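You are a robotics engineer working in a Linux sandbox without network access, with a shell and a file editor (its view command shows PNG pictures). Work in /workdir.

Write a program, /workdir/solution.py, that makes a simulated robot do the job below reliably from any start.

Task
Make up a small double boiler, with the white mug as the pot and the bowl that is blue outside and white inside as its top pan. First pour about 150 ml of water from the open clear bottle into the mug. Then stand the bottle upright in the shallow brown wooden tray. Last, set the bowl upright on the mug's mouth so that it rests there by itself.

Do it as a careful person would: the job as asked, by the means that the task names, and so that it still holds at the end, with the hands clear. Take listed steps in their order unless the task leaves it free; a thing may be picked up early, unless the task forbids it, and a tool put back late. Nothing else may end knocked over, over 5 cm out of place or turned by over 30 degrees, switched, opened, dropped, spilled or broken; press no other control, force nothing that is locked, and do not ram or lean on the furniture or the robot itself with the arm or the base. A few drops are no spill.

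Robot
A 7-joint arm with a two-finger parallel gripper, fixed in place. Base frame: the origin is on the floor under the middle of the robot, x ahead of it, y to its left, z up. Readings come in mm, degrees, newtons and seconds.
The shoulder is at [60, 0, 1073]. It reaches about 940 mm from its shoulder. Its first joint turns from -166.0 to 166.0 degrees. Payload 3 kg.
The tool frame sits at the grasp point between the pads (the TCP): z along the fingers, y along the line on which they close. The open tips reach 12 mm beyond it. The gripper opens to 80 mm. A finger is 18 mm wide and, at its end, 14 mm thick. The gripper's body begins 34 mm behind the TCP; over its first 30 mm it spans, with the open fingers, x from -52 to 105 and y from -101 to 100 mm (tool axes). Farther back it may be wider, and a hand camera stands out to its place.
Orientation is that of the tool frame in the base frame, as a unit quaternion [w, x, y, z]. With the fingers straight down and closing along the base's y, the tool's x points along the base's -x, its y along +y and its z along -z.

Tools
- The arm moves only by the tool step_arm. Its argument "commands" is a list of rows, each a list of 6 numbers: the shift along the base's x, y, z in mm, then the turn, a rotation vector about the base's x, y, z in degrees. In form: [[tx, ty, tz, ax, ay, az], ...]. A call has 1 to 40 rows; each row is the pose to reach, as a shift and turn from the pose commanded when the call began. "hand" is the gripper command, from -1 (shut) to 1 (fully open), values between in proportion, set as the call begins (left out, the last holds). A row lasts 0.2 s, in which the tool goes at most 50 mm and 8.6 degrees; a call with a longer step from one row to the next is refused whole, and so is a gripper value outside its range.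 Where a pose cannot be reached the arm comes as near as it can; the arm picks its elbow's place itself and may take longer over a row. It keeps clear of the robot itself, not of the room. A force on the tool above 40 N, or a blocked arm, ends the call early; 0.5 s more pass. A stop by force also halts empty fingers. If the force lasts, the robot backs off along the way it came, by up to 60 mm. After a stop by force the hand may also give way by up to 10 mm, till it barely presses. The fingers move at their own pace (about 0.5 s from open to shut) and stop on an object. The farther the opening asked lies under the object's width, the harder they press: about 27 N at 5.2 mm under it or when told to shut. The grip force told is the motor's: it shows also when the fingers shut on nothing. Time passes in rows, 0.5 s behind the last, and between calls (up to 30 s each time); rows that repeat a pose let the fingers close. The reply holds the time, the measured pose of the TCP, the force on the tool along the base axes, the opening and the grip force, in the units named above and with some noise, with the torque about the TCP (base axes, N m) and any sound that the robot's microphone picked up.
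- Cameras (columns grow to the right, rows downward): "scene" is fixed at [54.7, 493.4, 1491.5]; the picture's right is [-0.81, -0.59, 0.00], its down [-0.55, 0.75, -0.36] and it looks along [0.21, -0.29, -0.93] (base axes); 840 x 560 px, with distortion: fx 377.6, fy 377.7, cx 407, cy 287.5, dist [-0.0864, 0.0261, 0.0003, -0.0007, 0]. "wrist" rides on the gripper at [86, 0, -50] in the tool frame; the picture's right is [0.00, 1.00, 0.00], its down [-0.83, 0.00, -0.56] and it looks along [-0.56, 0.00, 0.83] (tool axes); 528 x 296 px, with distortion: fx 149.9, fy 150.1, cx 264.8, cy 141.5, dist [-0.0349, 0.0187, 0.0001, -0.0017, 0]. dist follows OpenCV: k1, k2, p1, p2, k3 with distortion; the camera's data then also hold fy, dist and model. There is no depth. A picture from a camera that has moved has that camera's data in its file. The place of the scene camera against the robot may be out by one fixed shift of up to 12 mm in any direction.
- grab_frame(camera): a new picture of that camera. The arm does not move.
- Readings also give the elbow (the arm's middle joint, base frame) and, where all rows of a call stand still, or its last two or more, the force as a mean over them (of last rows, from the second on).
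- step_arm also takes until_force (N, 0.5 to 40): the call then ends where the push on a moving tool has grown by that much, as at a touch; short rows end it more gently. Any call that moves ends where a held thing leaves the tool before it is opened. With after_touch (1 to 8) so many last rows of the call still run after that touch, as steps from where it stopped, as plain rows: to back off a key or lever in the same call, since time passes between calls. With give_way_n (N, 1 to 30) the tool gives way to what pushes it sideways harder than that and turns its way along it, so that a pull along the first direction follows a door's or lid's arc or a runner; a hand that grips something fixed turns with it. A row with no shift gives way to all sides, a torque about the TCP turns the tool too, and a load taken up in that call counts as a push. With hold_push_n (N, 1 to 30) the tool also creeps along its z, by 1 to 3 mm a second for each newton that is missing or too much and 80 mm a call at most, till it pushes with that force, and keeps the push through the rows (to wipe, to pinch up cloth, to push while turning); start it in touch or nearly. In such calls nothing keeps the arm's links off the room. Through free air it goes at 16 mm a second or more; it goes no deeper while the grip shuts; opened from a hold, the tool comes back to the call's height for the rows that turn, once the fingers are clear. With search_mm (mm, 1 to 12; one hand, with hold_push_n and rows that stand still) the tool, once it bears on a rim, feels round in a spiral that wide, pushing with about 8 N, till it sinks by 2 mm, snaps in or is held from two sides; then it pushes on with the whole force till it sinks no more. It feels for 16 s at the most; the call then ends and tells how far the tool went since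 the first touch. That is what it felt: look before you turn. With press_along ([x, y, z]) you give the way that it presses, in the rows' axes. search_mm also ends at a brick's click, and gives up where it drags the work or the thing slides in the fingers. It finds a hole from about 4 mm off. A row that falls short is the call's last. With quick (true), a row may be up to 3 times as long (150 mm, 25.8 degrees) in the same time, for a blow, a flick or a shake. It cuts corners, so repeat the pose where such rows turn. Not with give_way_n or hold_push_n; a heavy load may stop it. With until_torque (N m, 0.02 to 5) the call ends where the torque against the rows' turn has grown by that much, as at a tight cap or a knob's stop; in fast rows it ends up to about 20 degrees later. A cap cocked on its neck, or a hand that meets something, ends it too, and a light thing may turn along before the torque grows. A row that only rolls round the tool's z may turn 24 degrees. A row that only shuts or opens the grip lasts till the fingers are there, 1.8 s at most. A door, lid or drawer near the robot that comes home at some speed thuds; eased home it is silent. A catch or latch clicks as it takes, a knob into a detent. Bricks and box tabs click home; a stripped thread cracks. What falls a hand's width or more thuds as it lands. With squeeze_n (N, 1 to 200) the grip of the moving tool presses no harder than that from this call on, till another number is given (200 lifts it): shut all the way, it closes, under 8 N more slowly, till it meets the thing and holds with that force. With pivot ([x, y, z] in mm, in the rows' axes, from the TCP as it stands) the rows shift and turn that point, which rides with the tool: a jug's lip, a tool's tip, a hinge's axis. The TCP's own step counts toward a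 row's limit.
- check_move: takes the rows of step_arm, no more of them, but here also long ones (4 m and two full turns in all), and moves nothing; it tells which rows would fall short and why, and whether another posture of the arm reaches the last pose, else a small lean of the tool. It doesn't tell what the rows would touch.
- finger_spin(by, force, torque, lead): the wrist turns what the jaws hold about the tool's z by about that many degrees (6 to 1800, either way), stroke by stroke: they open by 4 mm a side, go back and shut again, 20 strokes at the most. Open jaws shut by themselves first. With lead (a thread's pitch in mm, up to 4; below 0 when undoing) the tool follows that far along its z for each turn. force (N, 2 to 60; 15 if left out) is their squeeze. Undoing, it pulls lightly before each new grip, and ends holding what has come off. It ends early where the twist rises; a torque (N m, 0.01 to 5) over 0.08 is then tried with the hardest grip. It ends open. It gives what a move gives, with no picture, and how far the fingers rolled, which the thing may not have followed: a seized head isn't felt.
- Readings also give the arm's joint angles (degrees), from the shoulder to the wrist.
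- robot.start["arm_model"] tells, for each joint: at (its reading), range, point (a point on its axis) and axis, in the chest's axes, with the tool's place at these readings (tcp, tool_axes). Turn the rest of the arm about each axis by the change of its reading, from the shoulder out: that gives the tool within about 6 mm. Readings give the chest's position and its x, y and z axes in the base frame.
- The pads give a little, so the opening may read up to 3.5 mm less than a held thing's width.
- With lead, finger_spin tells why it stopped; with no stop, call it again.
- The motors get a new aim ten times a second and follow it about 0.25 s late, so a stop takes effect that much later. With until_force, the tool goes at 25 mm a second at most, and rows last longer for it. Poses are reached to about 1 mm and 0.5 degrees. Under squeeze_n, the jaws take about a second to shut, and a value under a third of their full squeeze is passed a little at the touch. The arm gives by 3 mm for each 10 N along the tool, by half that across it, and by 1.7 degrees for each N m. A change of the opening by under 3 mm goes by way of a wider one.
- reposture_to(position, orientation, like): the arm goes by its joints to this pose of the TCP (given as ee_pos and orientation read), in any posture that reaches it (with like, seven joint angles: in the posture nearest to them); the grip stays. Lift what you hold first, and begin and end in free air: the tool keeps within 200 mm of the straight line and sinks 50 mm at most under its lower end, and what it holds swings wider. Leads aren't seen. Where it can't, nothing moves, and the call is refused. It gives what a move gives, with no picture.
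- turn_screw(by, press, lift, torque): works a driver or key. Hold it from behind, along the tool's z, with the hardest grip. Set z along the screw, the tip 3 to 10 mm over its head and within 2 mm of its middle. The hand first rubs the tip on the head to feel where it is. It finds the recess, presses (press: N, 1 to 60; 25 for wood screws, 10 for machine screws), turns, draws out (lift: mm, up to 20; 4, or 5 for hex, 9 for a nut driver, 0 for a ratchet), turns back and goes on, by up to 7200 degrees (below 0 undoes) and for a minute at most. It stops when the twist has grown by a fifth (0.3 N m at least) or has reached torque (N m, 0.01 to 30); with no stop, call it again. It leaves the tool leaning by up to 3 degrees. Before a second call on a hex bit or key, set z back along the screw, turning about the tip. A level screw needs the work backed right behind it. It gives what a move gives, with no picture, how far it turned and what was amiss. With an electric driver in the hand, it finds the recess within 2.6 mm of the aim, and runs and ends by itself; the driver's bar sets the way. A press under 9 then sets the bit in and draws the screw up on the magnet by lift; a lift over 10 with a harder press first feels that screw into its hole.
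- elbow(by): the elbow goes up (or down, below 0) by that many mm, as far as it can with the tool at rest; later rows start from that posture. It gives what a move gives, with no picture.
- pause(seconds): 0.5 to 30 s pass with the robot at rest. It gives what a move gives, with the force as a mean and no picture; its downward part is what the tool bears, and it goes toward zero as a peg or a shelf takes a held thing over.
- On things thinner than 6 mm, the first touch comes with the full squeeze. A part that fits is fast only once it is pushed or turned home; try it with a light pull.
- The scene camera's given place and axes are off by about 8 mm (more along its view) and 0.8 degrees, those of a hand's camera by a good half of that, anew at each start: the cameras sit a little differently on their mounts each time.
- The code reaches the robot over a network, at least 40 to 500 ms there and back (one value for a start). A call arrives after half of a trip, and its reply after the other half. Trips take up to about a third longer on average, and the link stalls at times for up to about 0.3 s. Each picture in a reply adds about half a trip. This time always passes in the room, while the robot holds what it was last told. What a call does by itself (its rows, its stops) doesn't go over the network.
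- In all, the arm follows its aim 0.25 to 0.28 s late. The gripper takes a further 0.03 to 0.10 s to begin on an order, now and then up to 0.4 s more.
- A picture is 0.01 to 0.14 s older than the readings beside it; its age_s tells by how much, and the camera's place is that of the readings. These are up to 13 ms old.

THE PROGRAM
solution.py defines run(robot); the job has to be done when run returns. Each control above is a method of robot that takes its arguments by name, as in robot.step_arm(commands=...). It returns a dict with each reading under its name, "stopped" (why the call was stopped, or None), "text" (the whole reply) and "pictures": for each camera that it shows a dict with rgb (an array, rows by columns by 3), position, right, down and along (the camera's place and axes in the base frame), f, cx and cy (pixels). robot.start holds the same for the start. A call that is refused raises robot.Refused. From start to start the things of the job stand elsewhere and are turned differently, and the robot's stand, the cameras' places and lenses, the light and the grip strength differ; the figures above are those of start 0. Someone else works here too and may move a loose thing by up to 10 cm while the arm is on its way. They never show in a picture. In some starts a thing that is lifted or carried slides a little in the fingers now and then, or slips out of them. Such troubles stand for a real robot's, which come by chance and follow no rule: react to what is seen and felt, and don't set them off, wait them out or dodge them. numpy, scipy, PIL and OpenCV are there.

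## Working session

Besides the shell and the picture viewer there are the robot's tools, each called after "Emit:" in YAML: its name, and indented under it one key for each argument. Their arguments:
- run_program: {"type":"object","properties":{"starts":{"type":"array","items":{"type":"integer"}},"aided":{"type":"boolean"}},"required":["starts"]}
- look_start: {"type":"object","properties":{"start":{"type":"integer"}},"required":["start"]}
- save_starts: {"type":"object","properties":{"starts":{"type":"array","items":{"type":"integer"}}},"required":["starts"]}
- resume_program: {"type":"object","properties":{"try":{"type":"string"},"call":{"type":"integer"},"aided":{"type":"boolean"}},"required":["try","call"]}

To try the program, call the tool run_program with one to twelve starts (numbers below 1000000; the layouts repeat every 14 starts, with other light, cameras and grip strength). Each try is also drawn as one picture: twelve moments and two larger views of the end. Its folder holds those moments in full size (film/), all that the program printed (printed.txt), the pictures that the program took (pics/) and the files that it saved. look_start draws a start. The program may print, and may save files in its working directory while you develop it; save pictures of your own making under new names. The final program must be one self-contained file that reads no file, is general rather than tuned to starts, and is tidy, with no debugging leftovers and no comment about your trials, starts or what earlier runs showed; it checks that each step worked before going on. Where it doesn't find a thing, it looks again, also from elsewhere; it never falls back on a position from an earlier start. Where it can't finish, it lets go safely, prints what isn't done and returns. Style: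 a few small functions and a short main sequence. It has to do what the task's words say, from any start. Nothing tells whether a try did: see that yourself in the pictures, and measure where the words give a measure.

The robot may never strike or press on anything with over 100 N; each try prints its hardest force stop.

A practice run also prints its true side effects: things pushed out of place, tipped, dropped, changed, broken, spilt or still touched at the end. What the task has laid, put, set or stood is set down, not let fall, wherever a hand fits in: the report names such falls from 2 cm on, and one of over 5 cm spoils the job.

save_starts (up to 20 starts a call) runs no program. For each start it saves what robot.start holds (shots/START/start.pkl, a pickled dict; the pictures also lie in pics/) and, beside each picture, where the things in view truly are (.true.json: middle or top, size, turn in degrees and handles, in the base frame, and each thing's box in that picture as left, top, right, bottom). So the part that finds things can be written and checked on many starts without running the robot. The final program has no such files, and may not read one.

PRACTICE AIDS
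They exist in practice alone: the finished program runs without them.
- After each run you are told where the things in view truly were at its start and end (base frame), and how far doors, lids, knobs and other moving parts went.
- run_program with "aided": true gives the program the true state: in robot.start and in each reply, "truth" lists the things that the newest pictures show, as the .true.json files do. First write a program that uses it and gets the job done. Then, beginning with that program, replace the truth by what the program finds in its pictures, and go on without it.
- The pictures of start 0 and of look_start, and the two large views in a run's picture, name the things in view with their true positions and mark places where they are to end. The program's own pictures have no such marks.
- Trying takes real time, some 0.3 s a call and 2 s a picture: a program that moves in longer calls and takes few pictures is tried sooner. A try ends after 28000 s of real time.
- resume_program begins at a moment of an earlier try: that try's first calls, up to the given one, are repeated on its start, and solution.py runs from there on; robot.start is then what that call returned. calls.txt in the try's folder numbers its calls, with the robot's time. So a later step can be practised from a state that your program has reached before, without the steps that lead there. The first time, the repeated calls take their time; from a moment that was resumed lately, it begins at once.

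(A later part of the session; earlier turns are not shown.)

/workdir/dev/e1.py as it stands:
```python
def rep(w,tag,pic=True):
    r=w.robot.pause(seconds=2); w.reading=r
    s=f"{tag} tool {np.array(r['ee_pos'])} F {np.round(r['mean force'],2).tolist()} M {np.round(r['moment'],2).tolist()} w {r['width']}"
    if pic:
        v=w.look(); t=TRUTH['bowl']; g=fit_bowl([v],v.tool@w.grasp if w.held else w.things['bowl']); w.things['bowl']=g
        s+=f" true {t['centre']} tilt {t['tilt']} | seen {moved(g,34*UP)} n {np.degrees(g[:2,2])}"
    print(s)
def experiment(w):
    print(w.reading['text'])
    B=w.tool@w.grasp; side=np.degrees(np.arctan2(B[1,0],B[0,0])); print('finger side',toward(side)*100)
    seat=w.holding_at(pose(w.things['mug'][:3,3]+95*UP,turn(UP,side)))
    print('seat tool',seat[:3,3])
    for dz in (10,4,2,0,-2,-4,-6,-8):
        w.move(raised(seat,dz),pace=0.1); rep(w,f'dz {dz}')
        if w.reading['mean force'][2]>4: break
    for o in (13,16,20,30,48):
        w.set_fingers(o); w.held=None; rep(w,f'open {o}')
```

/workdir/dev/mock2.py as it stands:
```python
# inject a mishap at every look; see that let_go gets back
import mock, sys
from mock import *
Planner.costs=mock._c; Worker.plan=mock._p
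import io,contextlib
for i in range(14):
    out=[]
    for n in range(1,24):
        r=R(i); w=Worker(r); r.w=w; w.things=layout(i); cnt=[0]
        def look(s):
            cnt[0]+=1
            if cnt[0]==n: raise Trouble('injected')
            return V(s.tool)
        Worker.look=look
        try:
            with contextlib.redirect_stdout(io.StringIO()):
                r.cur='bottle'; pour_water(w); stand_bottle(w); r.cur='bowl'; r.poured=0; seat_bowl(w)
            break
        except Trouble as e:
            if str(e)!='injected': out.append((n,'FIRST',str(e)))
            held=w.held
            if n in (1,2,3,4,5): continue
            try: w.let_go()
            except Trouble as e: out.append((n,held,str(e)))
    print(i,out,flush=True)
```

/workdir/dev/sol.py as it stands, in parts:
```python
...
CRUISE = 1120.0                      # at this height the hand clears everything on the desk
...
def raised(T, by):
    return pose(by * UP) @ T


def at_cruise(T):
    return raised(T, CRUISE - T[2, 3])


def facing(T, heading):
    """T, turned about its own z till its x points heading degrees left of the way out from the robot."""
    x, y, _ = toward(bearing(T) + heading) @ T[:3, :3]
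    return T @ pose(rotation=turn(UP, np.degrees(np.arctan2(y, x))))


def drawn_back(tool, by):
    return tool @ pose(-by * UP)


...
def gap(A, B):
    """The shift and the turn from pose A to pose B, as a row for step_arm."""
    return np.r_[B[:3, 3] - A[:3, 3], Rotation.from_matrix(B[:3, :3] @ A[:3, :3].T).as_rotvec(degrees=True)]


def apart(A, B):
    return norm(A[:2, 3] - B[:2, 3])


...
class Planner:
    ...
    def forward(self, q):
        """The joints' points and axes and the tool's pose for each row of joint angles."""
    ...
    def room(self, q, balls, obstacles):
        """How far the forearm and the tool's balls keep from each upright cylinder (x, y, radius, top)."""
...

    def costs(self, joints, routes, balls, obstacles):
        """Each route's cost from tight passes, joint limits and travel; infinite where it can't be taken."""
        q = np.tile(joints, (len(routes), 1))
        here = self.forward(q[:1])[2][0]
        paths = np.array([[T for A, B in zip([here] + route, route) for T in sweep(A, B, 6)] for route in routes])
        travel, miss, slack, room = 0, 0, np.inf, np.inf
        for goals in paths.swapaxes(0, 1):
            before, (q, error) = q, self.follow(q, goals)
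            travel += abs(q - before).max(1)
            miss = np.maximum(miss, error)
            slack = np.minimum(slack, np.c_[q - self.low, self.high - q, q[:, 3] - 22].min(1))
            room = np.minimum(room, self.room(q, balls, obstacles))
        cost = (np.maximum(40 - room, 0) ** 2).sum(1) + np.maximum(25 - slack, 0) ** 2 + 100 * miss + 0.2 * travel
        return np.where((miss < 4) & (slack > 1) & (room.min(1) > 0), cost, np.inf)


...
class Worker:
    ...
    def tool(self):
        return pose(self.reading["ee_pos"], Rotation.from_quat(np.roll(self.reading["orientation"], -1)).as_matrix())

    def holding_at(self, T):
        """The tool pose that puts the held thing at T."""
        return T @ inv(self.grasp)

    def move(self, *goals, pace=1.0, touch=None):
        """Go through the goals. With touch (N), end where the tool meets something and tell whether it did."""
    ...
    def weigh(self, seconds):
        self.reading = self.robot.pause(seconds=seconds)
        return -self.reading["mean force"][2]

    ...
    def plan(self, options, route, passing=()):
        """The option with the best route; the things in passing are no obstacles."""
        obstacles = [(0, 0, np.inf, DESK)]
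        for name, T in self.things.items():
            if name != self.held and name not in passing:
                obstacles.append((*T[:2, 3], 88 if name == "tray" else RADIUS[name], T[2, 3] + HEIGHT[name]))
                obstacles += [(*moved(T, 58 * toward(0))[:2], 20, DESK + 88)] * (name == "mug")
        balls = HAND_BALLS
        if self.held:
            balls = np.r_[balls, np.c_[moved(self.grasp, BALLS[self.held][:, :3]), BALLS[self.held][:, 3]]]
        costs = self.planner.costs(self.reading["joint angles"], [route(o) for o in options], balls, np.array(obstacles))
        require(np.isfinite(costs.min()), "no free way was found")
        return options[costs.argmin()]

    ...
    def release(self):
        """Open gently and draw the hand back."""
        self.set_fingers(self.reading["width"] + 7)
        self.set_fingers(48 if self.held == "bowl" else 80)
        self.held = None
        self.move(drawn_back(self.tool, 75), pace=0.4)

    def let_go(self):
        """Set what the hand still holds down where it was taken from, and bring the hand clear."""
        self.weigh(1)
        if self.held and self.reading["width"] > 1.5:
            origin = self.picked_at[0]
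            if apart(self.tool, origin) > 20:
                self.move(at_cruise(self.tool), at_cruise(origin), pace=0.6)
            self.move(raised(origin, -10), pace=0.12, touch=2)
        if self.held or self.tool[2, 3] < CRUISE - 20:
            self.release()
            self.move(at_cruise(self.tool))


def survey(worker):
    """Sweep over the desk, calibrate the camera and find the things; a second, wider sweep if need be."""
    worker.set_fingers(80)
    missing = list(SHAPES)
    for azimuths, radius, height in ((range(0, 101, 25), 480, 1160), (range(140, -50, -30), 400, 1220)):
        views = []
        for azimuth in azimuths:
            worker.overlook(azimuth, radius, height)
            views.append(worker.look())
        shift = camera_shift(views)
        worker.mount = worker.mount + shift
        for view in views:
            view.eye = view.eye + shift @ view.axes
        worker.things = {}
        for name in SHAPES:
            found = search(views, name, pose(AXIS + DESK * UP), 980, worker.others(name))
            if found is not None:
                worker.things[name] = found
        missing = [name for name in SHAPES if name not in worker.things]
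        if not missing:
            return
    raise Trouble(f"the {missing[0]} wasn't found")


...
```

```bash
cd /workdir/dev; python - <<'EOF'
s=open('sol.py').read()
def rep(a,b,n=1):
    global s
    assert s.count(a)==n,(a,s.count(a))
    s=s.replace(a,b)
def between(a,b,new):
    global s
    i=s.index(a); j=s.index(b,i) if b else len(s)
    s=s[:i]+new+s[j:]
between('    def let_go(self):','def survey(worker)','''    def put_back(self):
        """Lower the held thing onto the place that it was taken from."""
        def route(heading):
            down = self.holding_at(facing(self.things[self.held], heading))
            return [at_cruise(self.tool), at_cruise(down), down]
        down = self.picked_at[0]
        if apart(self.tool, down) > 20:
            *way, down = route(self.plan(range(0, 360, 15), route, passing=["tray", "mug"]))
            self.move(*way, pace=0.6)
        self.move(raised(down, -10), pace=0.12, touch=2)

    def let_go(self):
        """Set down what the hand still holds, and bring the hand clear."""
        self.weigh(1)
        if self.held and self.reading["width"] > 1.5:
            self.put_back()
        if self.held or self.tool[2, 3] < CRUISE - 20:
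            self.release()
            self.move(at_cruise(self.tool))


''')
rep('''        return np.where((miss < 4) & (slack > 1) & (room.min(1) > 0), cost, np.inf)''',
'''        # a leg of nearly half a turn might go either way round
        twist = np.array([max(norm(gap(A, B)[3:]) for A, B in zip(path[:-1], path[1:])) for path in paths])
        return np.where((miss < 4) & (slack > 1) & (room.min(1) > 0) & (twist < 27), cost, np.inf)''')
open('sol.py','w').write(s)
EOF
grep -n "def sweep" -A 12 sol.py
```

```text
90:def sweep(A, B, n):
91-    """n poses from A to B: straight if they lie close, else swinging round the robot."""
92-    swing = bearing(B) - bearing(A)
93-    swing *= abs(swing) > 15
94-
95-    def swung(degrees):
96-        return pose(AXIS, turn(UP, degrees)) @ pose(-AXIS)
97-    d = gap(A, swung(-swing) @ B)
98-    return [swung(swing * s) @ pose(A[:3, 3] + d[:3] * s, turn(d[3:], s) @ A[:3, :3]) for s in np.arange(1, n + 1) / n]
99-
100-
101-def lathe(*profile):
102-    """Points on a body of revolution, from (radius, height) pairs."""
```

```bash
cd /workdir/dev; python - <<'EOF'
s=open('sol.py').read()
def rep(a,b,n=1):
    global s
    assert s.count(a)==n,(a,s.count(a))
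    s=s.replace(a,b)
rep('''        # a leg of nearly half a turn might go either way round
        twist = np.array([max(norm(gap(A, B)[3:]) for A, B in zip(path[:-1], path[1:])) for path in paths])
        return np.where((miss < 4) & (slack > 1) & (room.min(1) > 0) & (twist < 27), cost, np.inf)''','''        return np.where((miss < 4) & (slack > 1) & (room.min(1) > 0), cost, np.inf)''')
rep('''    def costs(self, joints, routes, balls, obstacles):''','''    def costs(self, joints, tool, routes, balls, obstacles):''')
rep('''        here = self.forward(q[:1])[2][0]
        paths = np.array([[T for A, B in zip([here] + route, route)''','''        paths = np.array([[T for A, B in zip([tool] + route, route)''')
rep('''        costs = self.planner.costs(self.reading["joint angles"], [route(o) for o in options], balls, np.array(obstacles))''',
'''        routes = [route(option) for option in options]
        costs = self.planner.costs(self.reading["joint angles"], self.tool, routes, balls, np.array(obstacles))''')
open('sol.py','w').write(s)
EOF
sed -i 's/for i in range(14):/for i in map(int,sys.argv[1:]):/; s/for n in range(1,24):/for n in (6,8,10,12,13,18,19,20,21):/' mock2.py
(python mock2.py 0 1 2 3 4 5 6 > /tmp/m1.txt 2>&1 &) ; timeout 500 python mock2.py 7 8 9 10 11 12 13; sleep 20; cat /tmp/m1.txt; cat sol.py wrap.py > ../solution.py
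```

```text
7 [(8, 'bottle', 'no free way was found'), (10, 'bottle', 'no free way was found'), (12, 'bottle', 'no free way was found'), (13, 'bottle', 'no free way was found')]
8 [(8, 'bottle', 'no free way was found'), (10, 'bottle', 'no free way was found'), (12, 'bottle', 'no free way was found'), (13, 'bottle', 'no free way was found'), (21, 'bowl', 'no free way was found')]
9 [(21, 'bowl', 'no free way was found')]
10 [(8, 'bottle', 'the arm fell short of a pose'), (10, 'bottle', 'the arm fell short of a pose'), (12, 'bottle', 'the arm fell short of a pose'), (13, 'bottle', 'the arm fell short of a pose'), (21, 'bowl', 'no free way was found')]
11 [(21, 'bowl', 'no free way was found')]
12 [(8, 'bottle', 'no free way was found'), (10, 'bottle', 'no free way was found'), (12, 'bottle', 'no free way was found'), (13, 'bottle', 'no free way was found'), (21, 'bowl', 'no free way was found')]
13 [(8, 'bottle', 'no free way was found'), (10, 'bottle', 'no free way was found'), (12, 'bottle', 'no free way was found'), (13, 'bottle', 'no free way was found')]
0 [(8, 'bottle', 'no free way was found'), (10, 'bottle', 'no free way was found'), (12, 'bottle', 'no free way was found'), (13, 'bottle', 'no free way was found'), (21, 'bowl', 'no free way was found')]
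1 [(8, 'bottle', 'the arm fell short of a pose'), (10, 'bottle', 'the arm fell short of a pose'), (12, 'bottle', 'the arm fell short of a pose'), (13, 'bottle', 'the arm fell short of a pose'), (21, 'bowl', 'no free way was found')]
2 [(8, 'bottle', 'no free way was found'), (10, 'bottle', 'no free way was found'), (12, 'bottle', 'no free way was found'), (13, 'bottle', 'no free way was found'), (21, 'bowl', 'no free way was found')]
3 [(8, 'bottle', 'no free way was found'), (10, 'bottle', 'no free way was found'), (12, 'bottle', 'no free way was found'), (13, 'bottle', 'no free way was found')]
4 [(8, 'bottle', 'no free way was found'), (10, 'bottle', 'no free way was found'), (12, 'bottle', 'no free way was found'), (13, 'bottle', 'no free way was found'), (21, 'bowl', 'no free way was found')]
5 [(8, 'bottle', 'the arm fell short of a pose'), (10, 'bottle', 'the arm fell short of a pose'), (12, 'bottle', 'the arm fell short of a pose'), (13, 'bottle', 'the arm fell short of a pose')]
6 [(21, 'bowl', 'no free way was found')]
```

```bash
cd /workdir/dev; python - <<'EOF'
s=open('sol.py').read()
def rep(a,b,n=1):
    global s
    assert s.count(a)==n,(a,s.count(a))
    s=s.replace(a,b)
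rep('''            return [at_cruise(self.tool), at_cruise(down), down]
''','''            return [at_cruise(self.tool), at_cruise(down), raised(down, 15), at_cruise(drawn_back(down, 75))]
''')
rep('''            *way, down = route(self.plan(range(0, 360, 15), route, passing=["tray", "mug"]))
''','''            *way, down, _ = route(self.plan(range(0, 360, 15), route, passing=["tray", "mug"]))
''')
rep('''        self.move(raised(down, -10), pace=0.12, touch=2)''','''        self.move(raised(down, -25), pace=0.12, touch=2)''')
open('sol.py','w').write(s)
EOF
(python mock2.py 0 1 2 3 4 5 6 > /tmp/m1.txt 2>&1 &) ; timeout 500 python mock2.py 7 8 9 10 11 12 13; sleep 20; cat /tmp/m1.txt; cat sol.py wrap.py > ../solution.py
```

```text
7 []
8 []
9 []
10 []
11 []
12 []
13 []
0 [(8, 'bottle', 'the arm fell short of a pose')]
1 []
2 []
3 []
4 []
5 []
6 []
```

```bash
cd /workdir/dev; python - <<'EOF'
s=open('sol.py').read()
def rep(a,b,n=1):
    global s
    assert s.count(a)==n,(a,s.count(a))
    s=s.replace(a,b)
rep('''            return [at_cruise(self.tool), at_cruise(down), raised(down, 15), at_cruise(drawn_back(down, 75))]
''','''            back = drawn_back(down, 75)
            return [at_cruise(self.tool), at_cruise(down), raised(down, 15), raised(back, 15), at_cruise(back)]
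''')
rep('''            *way, down, _ = route(self.plan(range(0, 360, 15), route, passing=["tray", "mug"]))
            self.move(*way, pace=0.6)
''','''            up, over, down, *_ = route(self.plan(range(0, 360, 15), route, passing=["tray", "mug"]))
            self.move(up, over, pace=0.6)
''')
open('sol.py','w').write(s)
EOF
python mock2.py 0; cat sol.py wrap.py > ../solution.py
```

```text
0 []
```

Emit:
run_program:
  starts: [20,24,25,26,21,27]
  aided: true

```text
start 20: the program ran to its end; ended at 636 s after 317 calls; force stops 0; side effects: none; picture: runs/012_start20/film.png
truly, at the start (base frame, mm): water bottle middle [618.0, 578.0, 846.0], turned -177.0 degrees; mug middle [418.0, 480.0, 787.0], turned 0.0 degrees; piece tray top [6.0, 403.0, 745.0], turned -87.0 degrees; bowl middle [470.0, 680.0, 774.0], turned 0.0 degrees
truly, at the end (base frame, mm): water bottle middle [-3.0, 404.0, 851.0], turned -107.0 degrees; mug middle [418.0, 481.0, 787.0], turned -2.0 degrees; bowl middle [399.0, 483.0, 866.0], turned -30.0 degrees; lid middle [280.0, 750.0, 746.0], turned 0.0 degrees
truly, parts that move: work light switch turns from -10 (shut) to 10 (open) degrees: 10 at the start, 10 to 10 on the way, 10 at the end; kitchen scale tare button slides from 0 (shut) to 2 (open) mm: -0 at the start, -0 to -0 on the way, -0 at the end; clock clear key slides from 0 (shut) to 2 (open) mm: -0 at the start, -0 to -0 on the way, -0 at the end; clock minutes key slides from 0 (shut) to 2 (open) mm: -0 at the start, -0 to -0 on the way, -0 at the end; clock rocker turns from -6 (shut) to 6 (open) degrees: 6 at the start, 6 to 6 on the way, 6 at the end; clock start key slides from 0 (shut) to 2 (open) mm: -0 at the start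, -0 to -0 on the way, -0 at the end; clock battery lid turns from 0 (shut) to 110 (open) degrees: -0 at the start, -0 to -0 on the way, -0 at the end
05.8 882.4] [-1.2  0.2  0.2] [-40. -10.] w 9.9
    nudge [ 0.8  0.2 -0. ] [335.6 506.5 881.7] [-0.  -0.1 -1.5] 
    nudge [-0.  -0.  -0.8] [335.5 506.6 881.5] [-0.1 -0.1 -0.5] [-26. -23.] w 9.9
    nudge [-0.  -0.  -0.8] [335.4 506.5 881.2] [-0.3  0.5  1.7] [-24. -25.] w 9.9
    nudge [ 0.6  0.6 -0. ] [335.6 506.5 881. ] [-1.6  1.   2.6] [-22. -30.] w 9.9
    nudge [ 0.5  0.6 -0. ] [336.1 507.2 880.7] [-2.  -0.2  2.5] [-23. -26.] w 9.9
    nudge [ 0.5  0.6 -0. ] [336.2 507.2 880.7] [-1.5 -0.1  2. ] [-16. -29.] w 9.9
    nudge [ 0.4  0.7 -0. ] [336.5 507.8 880.6] [-1.1 -1.1 -0.2] [6. 9.] w 9.9
    nudge [-0.  -0.  -0.8] [336.2 507.8 880.2] [-0.7 -0.5  1.3] [  5. -13.] w 9.9
      bowl fit 0.72 foot [402.2 481.3 832.5] lean 8.6
seat_bowl: the bowl doesn't sit level on the mug
  weigh 1 -0.03 
Stopped: too many mishaps. Not done: seat_bowl.
FINAL {'bottle': ([-3.0, 404.0, 851.0], 0), 'mug': ([418.0, 481.0, 787.0], 0), 'tray': ([6.0, 403.0, 751.0], 0), 'bowl': ([399.0, 483.0, 866.0], 9)}

start 24: the program ran to its end; ended at 455 s after 190 calls; force stops 0; side effects: none; picture: runs/012_start24/film.png
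truly, at the start (base frame, mm): water bottle middle [602.0, 410.0, 846.0], turned -111.0 degrees; mug middle [418.0, 480.0, 787.0], turned 0.0 degrees; piece tray top [52.0, 406.0, 745.0], turned 96.0 degrees; bowl middle [470.0, 680.0, 774.0], turned 0.0 degrees
truly, at the end (base frame, mm): water bottle middle [48.0, 408.0, 851.0], turned -80.0 degrees; mug middle [418.0, 480.0, 787.0], turned 0.0 degrees; bowl middle [401.0, 480.0, 867.0], turned -25.0 degrees
truly, parts that move: kitchen scale tare button slides from 0 (shut) to 2 (open) mm: -0 at the start, -0 to -0 on the way, -0 at the end; work light switch turns from -10 (shut) to 10 (open) degrees: 10 at the start, 10 to 10 on the way, 10 at the end; top desk pedestal drawer slides from 0 (shut) to 455 (open) mm: 0 at the start, 0 to 0 on the way, 0 at the end; clock clear key slides from 0 (shut) to 2 (open) mm: -0 at the start, -0 to -0 on the way, -0 at the end; clock rocker turns from -6 (shut) to 6 (open) degrees: 6 at the start, 6 to 6 on the way, 6 at the end; clock battery lid turns from 0 (shut) to 110 (open) degrees: -0 at the start, -0 to -0 on the way, -0 at the end; clock minutes key slides from 0 (shut) to 2 (open) mm: -0 at the start, -0 to -0 on the way, -0 at the end; clock start key slides from 0 (shut) to 2 (open) mm: -0 at the start, -0 to -0 on the way, -0 at the end
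. ] [445.6 426.6 885.9] [-0.3 -0.1  0.9] [-15.  -7.] w 10.9
    nudge [ 0.7  0.3 -0. ] [446.3 427.  886. ] [-0.9 -0.7  0.1] [28. 42.] w 10.9
    nudge [-0.4 -0.7  0. ] [446.3 427.  885.9] [-0.3 -0.5  0.2] [10. 25.] w 10.9
    nudge [-0.3 -0.7  0. ] [445.8 425.9 885.6] [ 0.5  1.3 -0.5] [-15.  19.] w 10.9
    nudge [-0.  -0.  -0.8] [446.2 425.9 885.1] [0.6 0.1 1.2] [-15.  15.] w 10.9
    nudge [ 0.6 -0.6 -0. ] [447.1 425.1 885.1] [-0.2  1.   0.1] [-25. -15.] w 10.9
    nudge [ 0.7  0.4 -0. ] [447.1 425.  885.1] [-0.3  0.9  0. ] [-32. -24.] w 10.9
    nudge [ 0.6  0.5 -0. ] [447.7 425.7 885. ] [-0.7 -0.8 -2.5] 
    nudge [-0.  -0.  -0.8] [447.7 425.6 884.8] [-0.4 -0.7 -0.9] [22.  7.] w 10.9
    nudge [-0.  -0.  -0.8] [447.7 425.4 884.7] [-0.5 -0.3  1.8] [15. -5.] w 10.9
      bowl fit 0.73 foot [398.  481.9 834.4] lean 3.7
The double boiler is made up.
FINAL {'bottle': ([48.0, 408.0, 851.0], 0), 'mug': ([418.0, 480.0, 787.0], 0), 'tray': (None, None), 'bowl': ([401.0, 480.0, 867.0], 2)}

start 25: the program ran to its end; ended at 547 s after 241 calls; force stops 0; side effects: none; picture: runs/012_start25/film.png
truly, at the start (base frame, mm): water bottle middle [861.0, 38.0, 846.0], turned 41.0 degrees; mug middle [670.0, 150.0, 787.0], turned -45.0 degrees; piece tray top [385.0, 456.0, 745.0], turned -95.0 degrees; bowl middle [848.0, 255.0, 774.0], turned -45.0 degrees
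truly, at the end (base frame, mm): water bottle middle [386.0, 453.0, 851.0], turned 137.0 degrees; mug middle [672.0, 150.0, 787.0], turned -47.0 degrees; bowl middle [660.0, 165.0, 867.0], turned -75.0 degrees; lid middle [764.0, 439.0, 746.0], turned -45.0 degrees
truly, parts that move: work light switch turns from -10 (shut) to 10 (open) degrees: 10 at the start, 10 to 10 on the way, 10 at the end; kitchen scale tare button slides from 0 (shut) to 2 (open) mm: -0 at the start, -0 to -0 on the way, -0 at the end; clock clear key slides from 0 (shut) to 2 (open) mm: -0 at the start, -0 to -0 on the way, -0 at the end; clock minutes key slides from 0 (shut) to 2 (open) mm: -0 at the start, -0 to -0 on the way, -0 at the end; clock start key slides from 0 (shut) to 2 (open) mm: -0 at the start, -0 to -0 on the way, -0 at the end; clock rocker turns from -6 (shut) to 6 (open) degrees: 6 at the start, 6 to 6 on the way, 6 at the end; clock battery lid turns from 0 (shut) to 110 (open) degrees: -0 at the start, -0 to -0 on the way, -0 at the end
4 -0.1] [30.  3.] w 11.5
    nudge [-0.8 -0.1  0. ] [641.8 230.3 886. ] [ 0.1  0.1 -0.6] [ 36. -38.] w 11.5
    nudge [-0.  -0.  -0.8] [641.7 230.6 885.2] [-0.8  0.8  0.9] [21. -7.] w 11.5
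    nudge [-0.8  0.3 -0. ] [641.  230.2 885.1] [1.  0.7 1.3] [-22.   2.] w 11.5
    nudge [ 0.8 -0.1 -0. ] [641.  230.2 885.1] [ 0.8 -0.3  0.4] [-25.   6.] w 11.5
    nudge [ 0.8 -0.2 -0. ] [642.2 230.2 885.1] [-0.8  0.6  0.1] [27.  1.] w 11.5
    nudge [-0.8 -0.   0. ] [642.2 230.2 885.1] [-0.7  0.7 -0.3] [ 49. -17.] w 11.5
    nudge [-0.  -0.  -0.8] [641.  230.  884.7] [0.8 0.6 1.7] [-32. -11.] w 11.5
    nudge [ 0.8  0.3 -0. ] [641.8 230.2 884.2] [-0.6  1.7  2.4] [-6.  5.] w 11.5
      bowl fit 0.73 foot [661.5 156.4 834. ] lean 12.6
seat_bowl: the bowl doesn't sit level on the mug
  weigh 1 -0.00 
Stopped: too many mishaps. Not done: seat_bowl.
FINAL {'bottle': ([386.0, 453.0, 851.0], 0), 'mug': ([672.0, 150.0, 787.0], 0), 'tray': ([385.0, 456.0, 751.0], 0), 'bowl': ([660.0, 165.0, 867.0], 13)}

start 26: the program ran to its end; ended at 305 s after 116 calls; force stops 0; side effects: none; picture: runs/012_start26/film.png
truly, at the start (base frame, mm): water bottle middle [761.0, 33.0, 846.0], turned -106.0 degrees; mug middle [635.0, 115.0, 787.0], turned -45.0 degrees; piece tray top [293.0, 402.0, 745.0], turned -155.0 degrees; bowl middle [813.0, 219.0, 774.0], turned -45.0 degrees; piece tray middle [293.0, 402.0, 751.0], turned -155.0 degrees
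truly, at the end (base frame, mm): water bottle middle [300.0, 395.0, 851.0], turned -35.0 degrees; mug middle [635.0, 114.0, 787.0], turned -45.0 degrees; bowl middle [623.0, 127.0, 867.0], turned -80.0 degrees; lid middle [728.0, 403.0, 746.0], turned -45.0 degrees
truly, parts that move: kitchen scale tare button slides from 0 (shut) to 2 (open) mm: -0 at the start, -0 to -0 on the way, -0 at the end; work light switch turns from -10 (shut) to 10 (open) degrees: 10 at the start, 10 to 10 on the way, 10 at the end; clock clear key slides from 0 (shut) to 2 (open) mm: -0 at the start, -0 to -0 on the way, -0 at the end; clock minutes key slides from 0 (shut) to 2 (open) mm: -0 at the start, -0 to -0 on the way, -0 at the end; clock start key slides from 0 (shut) to 2 (open) mm: -0 at the start, -0 to -0 on the way, -0 at the end; clock rocker turns from -6 (shut) to 6 (open) degrees: 6 at the start, 6 to 6 on the way, 6 at the end; chess board half turns from 0 (shut) to 180 (open) degrees: 0 at the start, 0 to 0 on the way, 0 at the end; clock battery lid turns from 0 (shut) to 110 (open) degrees: -0 at the start, -0 to -0 on the way, -0 at the end
9 196.1 898.9] [0.4 1.6 0. ] [-30.   8.] w 4.7
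    nudge [ 0.8 -0.2 -0. ] [607.6 195.6 898.7] [-0.4  1.8 -0.2] [-31.  -7.] w 4.7
    nudge [-0.  -0.  -0.8] [607.6 196.  898.3] [-0.1  1.4  1.3] [-28. -12.] w 4.7
    nudge [ 0.7  0.3 -0. ] [608.1 195.4 897.8] [-0.7  1.9  2.1] [-38.  -4.] w 4.7
    nudge [ 0.8  0.1 -0. ] [608.8 195.5 898.2] [-1.3  1.9  0.9] [-24. -17.] w 4.7
    nudge [ 0.7  0.5 -0. ] [609.6 195.7 897.7] [-2.   1.7 -0.1] [ 13. -18.] w 4.7
    nudge [-0.5  0.7 -0. ] [609.5 196.5 897.5] [-1.6 -0.2 -0.4] [  3. -14.] w 4.7
    nudge [-0.  -0.  -0.8] [608.9 196.7 896.6] [-1.8 -0.5  1.6] [25. 18.] w 4.7
    nudge [-0.6 -0.5  0. ] [608.9 196.7 896.5] [-1.8  0.   2.1] [14.  8.] w 4.7
    nudge [-0.7 -0.4  0. ] [608.6 196.2 896.9] [-0.5  1.7  1.1] [3. 4.] w 4.7
      bowl fit 0.72 foot [623.6 124.5 834.6] lean 1.0
The double boiler is made up.
FINAL {'bottle': ([300.0, 395.0, 851.0], 0), 'mug': ([635.0, 114.0, 787.0], 0), 'tray': (None, None), 'bowl': ([623.0, 127.0, 867.0], 1)}

start 21: the program ran to its end; ended at 346 s after 115 calls; force stops 0; side effects: none; picture: runs/012_start21/film.png
truly, at the start (base frame, mm): water bottle middle [499.0, 561.0, 846.0], turned -68.0 degrees; mug middle [368.0, 530.0, 787.0], turned 0.0 degrees; piece tray top [186.0, 553.0, 745.0], turned -27.0 degrees; bowl middle [420.0, 730.0, 774.0], turned 0.0 degrees; piece tray middle [186.0, 553.0, 751.0], turned -27.0 degrees
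truly, at the end (base frame, mm): water bottle middle [184.0, 553.0, 851.0], turned -97.0 degrees; mug middle [368.0, 530.0, 787.0], turned 0.0 degrees; bowl middle [350.0, 530.0, 867.0], turned -5.0 degrees; piece tray middle [186.0, 553.0, 751.0], turned -27.0 degrees
truly, parts that move: kitchen scale tare button slides from 0 (shut) to 2 (open) mm: -0 at the start, -0 to -0 on the way, -0 at the end; work light switch turns from -10 (shut) to 10 (open) degrees: 10 at the start, 10 to 10 on the way, 10 at the end; clock clear key slides from 0 (shut) to 2 (open) mm: -0 at the start, -0 to -0 on the way, -0 at the end; clock minutes key slides from 0 (shut) to 2 (open) mm: -0 at the start, -0 to -0 on the way, -0 at the end; clock start key slides from 0 (shut) to 2 (open) mm: -0 at the start, -0 to -0 on the way, -0 at the end; clock rocker turns from -6 (shut) to 6 (open) degrees: 6 at the start, 6 to 6 on the way, 6 at the end; clock battery lid turns from 0 (shut) to 110 (open) degrees: -0 at the start, -0 to -0 on the way, -0 at the end
87.7] [ 1.2 -1.1  2.8] [ 14. -17.] w 10.9
    nudge [-0.5  0.6 -0. ] [388.9 466.1 887.7] [ 1.  -1.6  2.9] [  8. -19.] w 10.9
    nudge [-0.3  0.7 -0. ] [387.8 467.2 887.6] [ 1.1 -1.1  3.1] [ 13. -18.] w 10.9
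    nudge [-0.5  0.6 -0. ] [387.6 467.5 887.6] [ 0.9 -1.7  2.6] [ 21. -11.] w 10.9
    nudge [-0.7  0.4 -0. ] [387.6 468.  887.6] [ 0.9 -1.9  3.2] [ 20. -17.] w 10.9
    nudge [-0.6  0.5 -0. ] [385.9 468.6 887. ] [-0.  -0.9  1.1] [31. -0.] w 10.9
    nudge [-0.8  0.  -0. ] [385.9 468.6 887. ] [-0.4 -0.6  0. ] [23. 15.] w 10.9
    nudge [-0.7 -0.4  0. ] [384.4 468.4 886.3] [ 0.8 -1.  -1.6] 
    nudge [-0.  -0.  -0.8] [384.5 468.3 886.1] [ 0.6 -0.8 -0.9] [18. -3.] w 10.9
    nudge [-0.  -0.  -0.8] [384.6 468.1 885.8] [ 0.2 -0.8  1.9] [ 6. -2.] w 10.9
      bowl fit 0.65 foot [347.1 533.7 833.1] lean 2.8
The double boiler is made up.
FINAL {'bottle': ([184.0, 553.0, 851.0], 0), 'mug': ([368.0, 530.0, 787.0], 0), 'tray': ([186.0, 553.0, 751.0], 0), 'bowl': ([350.0, 530.0, 867.0], 0)}

start 27: the program ran to its end; ended at 851 s after 356 calls; force stops 0; side effects: none; picture: runs/012_start27/film.png
truly, at the start (base frame, mm): water bottle middle [679.0, 452.0, 846.0], turned -79.0 degrees; mug middle [418.0, 530.0, 787.0], turned 0.0 degrees; piece tray top [224.0, 602.0, 745.0], turned -174.0 degrees; bowl middle [470.0, 730.0, 774.0], turned 0.0 degrees
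truly, at the end (base frame, mm): water bottle middle [223.0, 604.0, 851.0], turned -100.0 degrees; mug middle [416.0, 531.0, 787.0], turned -3.0 degrees; piece tray top [224.0, 602.0, 745.0], turned -174.0 degrees; bowl middle [398.0, 532.0, 867.0], turned 47.0 degrees
truly, parts that move: work light switch turns from -10 (shut) to 10 (open) degrees: 10 at the start, 10 to 10 on the way, 10 at the end; top desk pedestal drawer slides from 0 (shut) to 455 (open) mm: 0 at the start, 0 to 0 on the way, 0 at the end; kitchen scale tare button slides from 0 (shut) to 2 (open) mm: -0 at the start, -0 to -0 on the way, -0 at the end; clock rocker turns from -6 (shut) to 6 (open) degrees: 6 at the start, 6 to 6 on the way, 6 at the end; clock battery lid turns from 0 (shut) to 110 (open) degrees: -0 at the start, -0 to -0 on the way, -0 at the end; clock clear key slides from 0 (shut) to 2 (open) mm: -0 at the start, -0 to -0 on the way, -0 at the end; clock minutes key slides from 0 (shut) to 2 (open) mm: -0 at the start, -0 to -0 on the way, -0 at the end; clock start key slides from 0 (shut) to 2 (open) mm: -0 at the start, -0 to -0 on the way, -0 at the end
26.2 475.1 895.8] [ 1.6 -0.1  0.3] [-41. -27.] w 11.3
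    nudge [ 0.7  0.4 -0. ] [426.9 476.  895.7] [ 1.2  0.1 -0.2] [-30.  -9.] w 11.3
    nudge [ 0.8  0.2 -0. ] [428.6 476.6 895. ] [ 0.8  0.7 -1.3] 
    nudge [-0.  -0.  -0.8] [428.5 476.7 895. ] [ 1.1  1.  -1.9] 
    nudge [-0.  -0.  -0.8] [428.  477.2 894.2] [2.  0.5 0.1] [-29.  -7.] w 11.3
    nudge [ 0.8  0.2 -0. ] [428.6 477.2 893.4] [ 1.6 -0.1  0.7] [-34. -18.] w 11.3
    nudge [ 0.7  0.4 -0. ] [428.9 478.1 893.2] [-0.3 -0.2 -0.2] [-21. -24.] w 11.2
    nudge [ 0.5  0.6 -0. ] [428.9 478.1 893.2] [-1.2 -0.3 -0.5] [ 18. -18.] w 11.2
    nudge [-0.  -0.  -0.8] [429.1 477.6 892.3] [-0.2 -1.2  1.5] [ 8. -5.] w 11.2
      bowl fit 0.69 foot [398.4 518.1 839.8] lean 16.9
seat_bowl: the bowl doesn't sit level on the mug
  weigh 1 -0.09 
Stopped: too many mishaps. Not done: seat_bowl.
FINAL {'bottle': ([223.0, 604.0, 851.0], 0), 'mug': ([416.0, 531.0, 787.0], 0), 'tray': ([224.0, 602.0, 751.0], 0), 'bowl': ([398.0, 532.0, 867.0], 15)}
```

```bash
cd /workdir; for r in 20 25; do echo "=== $r"; grep -v '^ *$' runs/012_start$r/printed.txt | grep -v nudge | grep -v "plan cost" | awk '/Poured/{p=1} p' | cut -c1-130; done
```

```text
=== 20
Poured 137 ml.
  option (80, 70) t 187.2
  [16] in hand [-18.7  -0.7   8.2] lean 39.6 width 59.4 err [ 3.5  0.4 -1.1] true 39
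  [16] tray [  3.6 403.8 740. ] yaw 92 fit 0.60 err [-2.4  0.8]
  [17] in hand [-18.4  -0.7   8.1] lean 0.3 width 59.4 err [ 2.4 -0.9 -1.7] true 2
  [18] bottle [ -0.8 404.2 745. ] yaw 92 fit 0.47 err [2.2 0.2]
  [19] tray [  6.1 404.1 740. ] yaw 90 fit 0.47 err [0.1 1.1]
  [20] mug [399.4 480.8 740. ] yaw 0 fit 0.66 err [-0.8  0.8]
  [21] bowl [467.6 677.7 740. ] yaw 0 fit 0.73 err [-2.4 -2.3]
  option (120, 1) t 221.7
  [22] bowl [467.9 680.4 740. ] yaw 0 fit 0.71 err [-2.1  0.4]
  [23] bowl [470.2 681.8 740. ] yaw 0 fit 0.58 err [0.2 1.8]
  weigh 2 3.20 
      bowl fit 0.43 foot [473.9 683.9 880.5] lean 2.7
  [24] in hand [ -3.2 -62.1  43.4] lean 2.7 width 10.9 err [ 0.6  1.9 -0.5] true 3
  option 90 t 239.3
      bowl fit 0.27 foot [399.7 480.3 891.9] lean 1.3
  [25] in hand [ -2.8 -61.7  45.3] lean 1.3 width 10.3 err [ 1.4  2.5 -0.1] true 2
  [25] mug [398.1 481.  740. ] yaw 60 fit 0.59 err [-2.1  1. ]
      bowl fit 0.27 foot [397.5 481.  866. ] lean 0.5
  [26] in hand [ -2.9 -61.5  45.4] lean 0.5 width 10.3 err [ 1.3  2.3 -1. ] true 2
  [26] mug [398.5 480.9 740. ] yaw 60 fit 0.56 err [-1.7  0.9]
  weigh 3 3.18 
      bowl fit 0.67 foot [400.2 477.8 833.1] lean 9.6
seat_bowl: the bowl doesn't sit level on the mug
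  weigh 1 0.10 
  [28] bowl [401.3 478.9 833. ] yaw 145 fit 0.67 err [ 2.3 -4.1]
  option (255, -1) t 317.0
  [29] bowl [402.  477.  837.6] yaw 145 fit 0.71 err [ 3. -6.]
  [30] bowl [402.3 478.4 835.3] yaw 145 fit 0.61 err [ 3.3 -4.6]
  weigh 2 3.12 
      bowl fit 0.53 foot [401.  481.4 977.8] lean 8.5
  [31] in hand [-1.1 61.  41.9] lean 8.5 width 11.7 err [2.4 0.4 1.5] true 8
  option 255 t 333.0
      bowl fit 0.46 foot [398.2 479.8 895.1] lean 0.2
  [32] in hand [-1.3 61.1 42.3] lean 0.2 width 11.7 err [2.3 0.8 1.1] true 0
  [32] mug [400.1 479.8 740. ] yaw 0 fit 0.57 err [-0.1 -0.2]
      bowl fit 0.50 foot [398.3 481.8 863.1] lean 0.5
  [33] in hand [-1.6 62.9 43.1] lean 0.5 width 11.7 err [1.2 2.5 0.1] true 0
  [33] mug [400.5 479.5 740. ] yaw 10 fit 0.56 err [ 0.3 -0.5]
  weigh 3 3.23 
      bowl fit 0.73 foot [396.4 482.9 833.7] lean 8.4
seat_bowl: the bowl doesn't sit level on the mug
  weigh 1 0.03 
  [35] bowl [394.5 481.5 835.7] yaw -51 fit 0.69 err [-7.5  1.5]
  option (105, 1) t 393.4
  [36] bowl [394.8 483.6 835.8] yaw -51 fit 0.68 err [-7.2  3.6]
  [37] bowl [397.4 484.1 835. ] yaw -51 fit 0.57 err [-4.6  4.1]
  weigh 2 3.48 
      bowl fit 0.35 foot [398.9 482.5 975.5] lean 7.4
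  [38] in hand [  0.4 -60.6  43.4] lean 7.4 width 9.8 err [-0.2  2.6  0.2] true 6
  option 105 t 409.6
      bowl fit 0.32 foot [401.5 480.3 887.6] lean 0.8
  [39] in hand [ -0.8 -59.1  49.7] lean 0.8 width 3.3 err [ 2.   2.3 -0.4] true 2
  [39] mug [398.3 480.9 740. ] yaw -30 fit 0.58 err [-1.9 -0.1]
      bowl fit 0.35 foot [397.  481.7 866.8] lean 0.5
  [40] in hand [ -1.  -58.1  48.6] lean 0.5 width 3.3 err [ 1.2  3.5 -0.2] true 1
  [40] mug [398.3 481.1 740. ] yaw -140 fit 0.55 err [-1.9  0.1]
  weigh 3 3.12 
      bowl fit 0.73 foot [400.6 480.8 833.3] lean 6.4
seat_bowl: the bowl doesn't sit level on the mug
  weigh 1 0.06 
  [42] bowl [399.8 478.  835.2] yaw 160 fit 0.70 err [ 0.8 -4. ]
  option (255, -1) t 468.6
  [43] bowl [402.1 479.8 835.3] yaw 160 fit 0.70 err [ 3.1 -2.2]
  [44] bowl [401.  484.5 831.7] yaw 160 fit 0.52 err [2.  2.5]
  weigh 2 3.29 
      bowl fit 0.44 foot [402.1 482.7 973.8] lean 7.9
  [45] in hand [-1.3 59.6 39.6] lean 7.9 width 11.8 err [1.6 1.7 0.4] true 8
  option 255 t 485.0
      bowl fit 0.37 foot [398.7 482.4 895.5] lean 0.2
  [46] in hand [-1.6 59.9 39.5] lean 0.2 width 11.8 err [1.7 1.3 0.5] true 0
  [46] mug [400.5 480.6 740. ] yaw -0 fit 0.59 err [ 0.3 -0.4]
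      bowl fit 0.46 foot [399.7 481.4 866.4] lean 0.4
  [47] in hand [-2.2 60.7 39.9] lean 0.4 width 11.8 err [1.8 2.1 0.4] true 0
  [47] mug [400.5 480.6 740. ] yaw -0 fit 0.57 err [ 0.3 -0.4]
  weigh 3 3.36 
      bowl fit 0.72 foot [396.9 483.5 834.9] lean 8.8
seat_bowl: the bowl doesn't sit level on the mug
  weigh 1 0.10 
  [49] bowl [393.  480.7 838.1] yaw -50 fit 0.72 err [-8.   0.7]
  option (105, 1) t 550.8
  [50] bowl [393.6 484.  836.5] yaw -50 fit 0.69 err [-7.4  4. ]
  [51] bowl [399.2 484.7 831.4] yaw -50 fit 0.54 err [-1.8  4.7]
  weigh 2 3.43 
      bowl fit 0.37 foot [399.5 484.3 975.2] lean 8.1
  [52] in hand [  0.2 -60.9  39.9] lean 8.1 width 10.3 err [ 1.3  2.4 -0.1] true 8
  option 105 t 568.6
      bowl fit 0.33 foot [401.1 481.3 895.3] lean 0.4
  [53] in hand [ -0.2 -61.4  39.8] lean 0.4 width 10.3 err [ 2.2  2.1 -0.7] true 1
  [53] mug [398.5 482.  740. ] yaw -20 fit 0.62 err [-1.7  0.7]
      bowl fit 0.32 foot [397.5 482.5 865.5] lean 0.5
  [54] in hand [ -0.4 -61.3  39.8] lean 0.5 width 10.3 err [ 1.6  3.3 -0.5] true 1
  [54] mug [398.  481.8 740. ] yaw -30 fit 0.56 err [-2.2  0.5]
  weigh 3 3.17 
      bowl fit 0.72 foot [402.2 481.3 832.5] lean 8.6
seat_bowl: the bowl doesn't sit level on the mug
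  weigh 1 -0.03 
Stopped: too many mishaps. Not done: seat_bowl.
FINAL {'bottle': ([-3.0, 404.0, 851.0], 0), 'mug': ([418.0, 481.0, 787.0], 0), 'tray': ([6.0, 403.0, 751.0], 0), 'bowl': ([399.0, 
=== 25
Poured 158 ml.
  option (100, -70) t 193.1
  [16] in hand [-11.2   0.2  10.2] lean 39.2 width 60.1 err [-2.3 -0.1 -1.4] true 40
  [16] tray [384.4 453.9 740. ] yaw 85 fit 0.58 err [-0.6 -2.1]
  [17] in hand [-11.5   0.2  10. ] lean 0.7 width 59.9 err [-2.1  1.  -2.1] true 1
  [18] bottle [389.9 451.5 745. ] yaw 85 fit 0.38 err [ 3.9 -1.5]
  [19] tray [387.8 456.2 740. ] yaw 85 fit 0.50 err [2.8 0.2]
  [20] mug [660.  161.6 740. ] yaw -50 fit 0.64 err [ 2.6 -1. ]
  [21] bowl [848.6 252.5 740. ] yaw 0 fit 0.69 err [ 0.6 -2.5]
  option (120, 1) t 230.5
  [22] bowl [848.  255.7 740. ] yaw 0 fit 0.71 err [-0.   0.7]
  [23] bowl [849.3 256.  740. ] yaw 0 fit 0.58 err [1.3 1. ]
  weigh 2 3.36 
      bowl fit 0.39 foot [854.6 256.2 879.4] lean 3.8
  [24] in hand [ -2.1 -61.6  46.7] lean 3.8 width 10.8 err [ 1.4  1.6 -0.7] true 4
  option 90 t 249.1
seat_bowl: stopped in row 7: the held thing left the tool; the commanded pose is now the measured one
  weigh 1 0.14 
  [25] mug [656.8 160.5 740. ] yaw -40 fit 0.47 err [-0.4 -2.9]
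  [26] bowl [762.3 220.5 740. ] yaw 0 fit 0.63 err [ 1.3 -1.5]
  option (90, 1) t 269.0
  [27] bowl [762.1 222.6 740. ] yaw 0 fit 0.65 err [1.1 0.6]
  [28] bowl [762.8 222.7 740. ] yaw 0 fit 0.60 err [1.8 0.7]
seat_bowl: stopped in row 10: the held thing left the tool; the commanded pose is now the measured one
  weigh 1 -0.05 
  [29] mug [659.4 161.7 740. ] yaw -40 fit 0.64 err [ 2.2 -1.6]
  [30] bowl [737.5 325.4 740. ] yaw 0 fit 0.72 err [ 0.5 -4.6]
  option (120, 1) t 302.0
  [31] bowl [736.3 331.  740. ] yaw 0 fit 0.72 err [-0.7  1. ]
  [32] bowl [737.8 331.3 740. ] yaw 0 fit 0.66 err [0.8 1.3]
  weigh 2 3.21 
      bowl fit 0.20 foot [723.1 328.1 859.8] lean 10.2
  [33] in hand [ 10.2 -46.6  60.8] lean 10.2 width 22.2 err [ 10.2 -20.   19.3] true 36
  option 105 t 320.5
      bowl fit 0.10 foot [657.4 163.  895.2] lean 4.7
seat_bowl: the bowl doesn't show in the hand
  weigh 1 3.14 
  option 120 t 326.7
  [35] mug [659.1 161.  740. ] yaw -40 fit 0.64 err [ 1.9 -1.3]
  [36] bowl [682.9 313.8 740. ] yaw 0 fit 0.73 err [ 0.9 -2.2]
  option (135, 1) t 348.8
  [37] bowl [681.  316.9 740. ] yaw 0 fit 0.72 err [-1.   0.9]
  [38] bowl [681.9 317.6 740. ] yaw 0 fit 0.65 err [-0.1  1.6]
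  weigh 2 3.29 
      bowl fit 0.26 foot [666.3 315.9 840.6] lean 9.2
  [39] in hand [  3.7 -30.3  73.9] lean 9.2 width 6.3 err [-7.5 -3.9  0.2] true 20
  option 120 t 367.9
      bowl fit 0.25 foot [667.3 152.3 895.6] lean 6.3
  [40] in hand [  3.5 -37.2  78.6] lean 6.3 width 5.2 err [-4.8 -2.7 -5.6] true 22
  [40] mug [656.5 162.7 740. ] yaw 80 fit 0.53 err [-0.7  0.3]
      bowl fit 0.30 foot [657.8 163.1 865.6] lean 0.8
  [41] in hand [  2.2 -37.8  76.6] lean 0.8 width 5.2 err [-4.6 -1.  -3.4] true 27
  [41] mug [657.2 162.3 740. ] yaw -160 fit 0.47 err [-0.  -0.1]
  weigh 3 3.23 
      bowl fit 0.74 foot [660.6 166.1 834.5] lean 8.1
seat_bowl: the bowl doesn't sit level on the mug
  weigh 1 -0.14 
  [43] bowl [657.7 163.7 837.2] yaw 136 fit 0.72 err [-2.3  2.7]
  option (90, 1) t 463.2
  [44] bowl [660.2 166.9 835.1] yaw 136 fit 0.69 err [0.2 5.9]
  [45] bowl [662.8 164.8 833. ] yaw 136 fit 0.54 err [2.8 3.8]
  weigh 2 3.24 
      bowl fit 0.32 foot [664.8 165.3 974.3] lean 7.4
  [46] in hand [ -1.7 -60.6  42.9] lean 7.4 width 11.8 err [ 2.6  0.9 -0. ] true 7
  option 90 t 480.4
      bowl fit 0.30 foot [658.1 161.7 895.5] lean 0.6
  [47] in hand [ -1.4 -60.5  43.3] lean 0.6 width 11.8 err [ 2.2  1.  -0.5] true 1
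  [47] mug [660.2 163.  740. ] yaw -80 fit 0.62 err [ 0.4 -0.1]
      bowl fit 0.29 foot [659.2 162.7 864.5] lean 0.1
  [48] in hand [ -1.1 -60.1  42.8] lean 0.1 width 11.8 err [ 2.2  1.6 -0.5] true 1
  [48] mug [659.9 163.5 740. ] yaw 20 fit 0.57 err [0.  0.5]
  weigh 3 3.15 
      bowl fit 0.73 foot [661.5 156.4 834. ] lean 12.6
seat_bowl: the bowl doesn't sit level on the mug
  weigh 1 -0.00 
Stopped: too many mishaps. Not done: seat_bowl.
FINAL {'bottle': ([386.0, 453.0, 851.0], 0), 'mug': ([672.0, 150.0, 787.0], 0), 'tray': ([385.0, 456.0, 751.0], 0), 'bowl': ([660.
```

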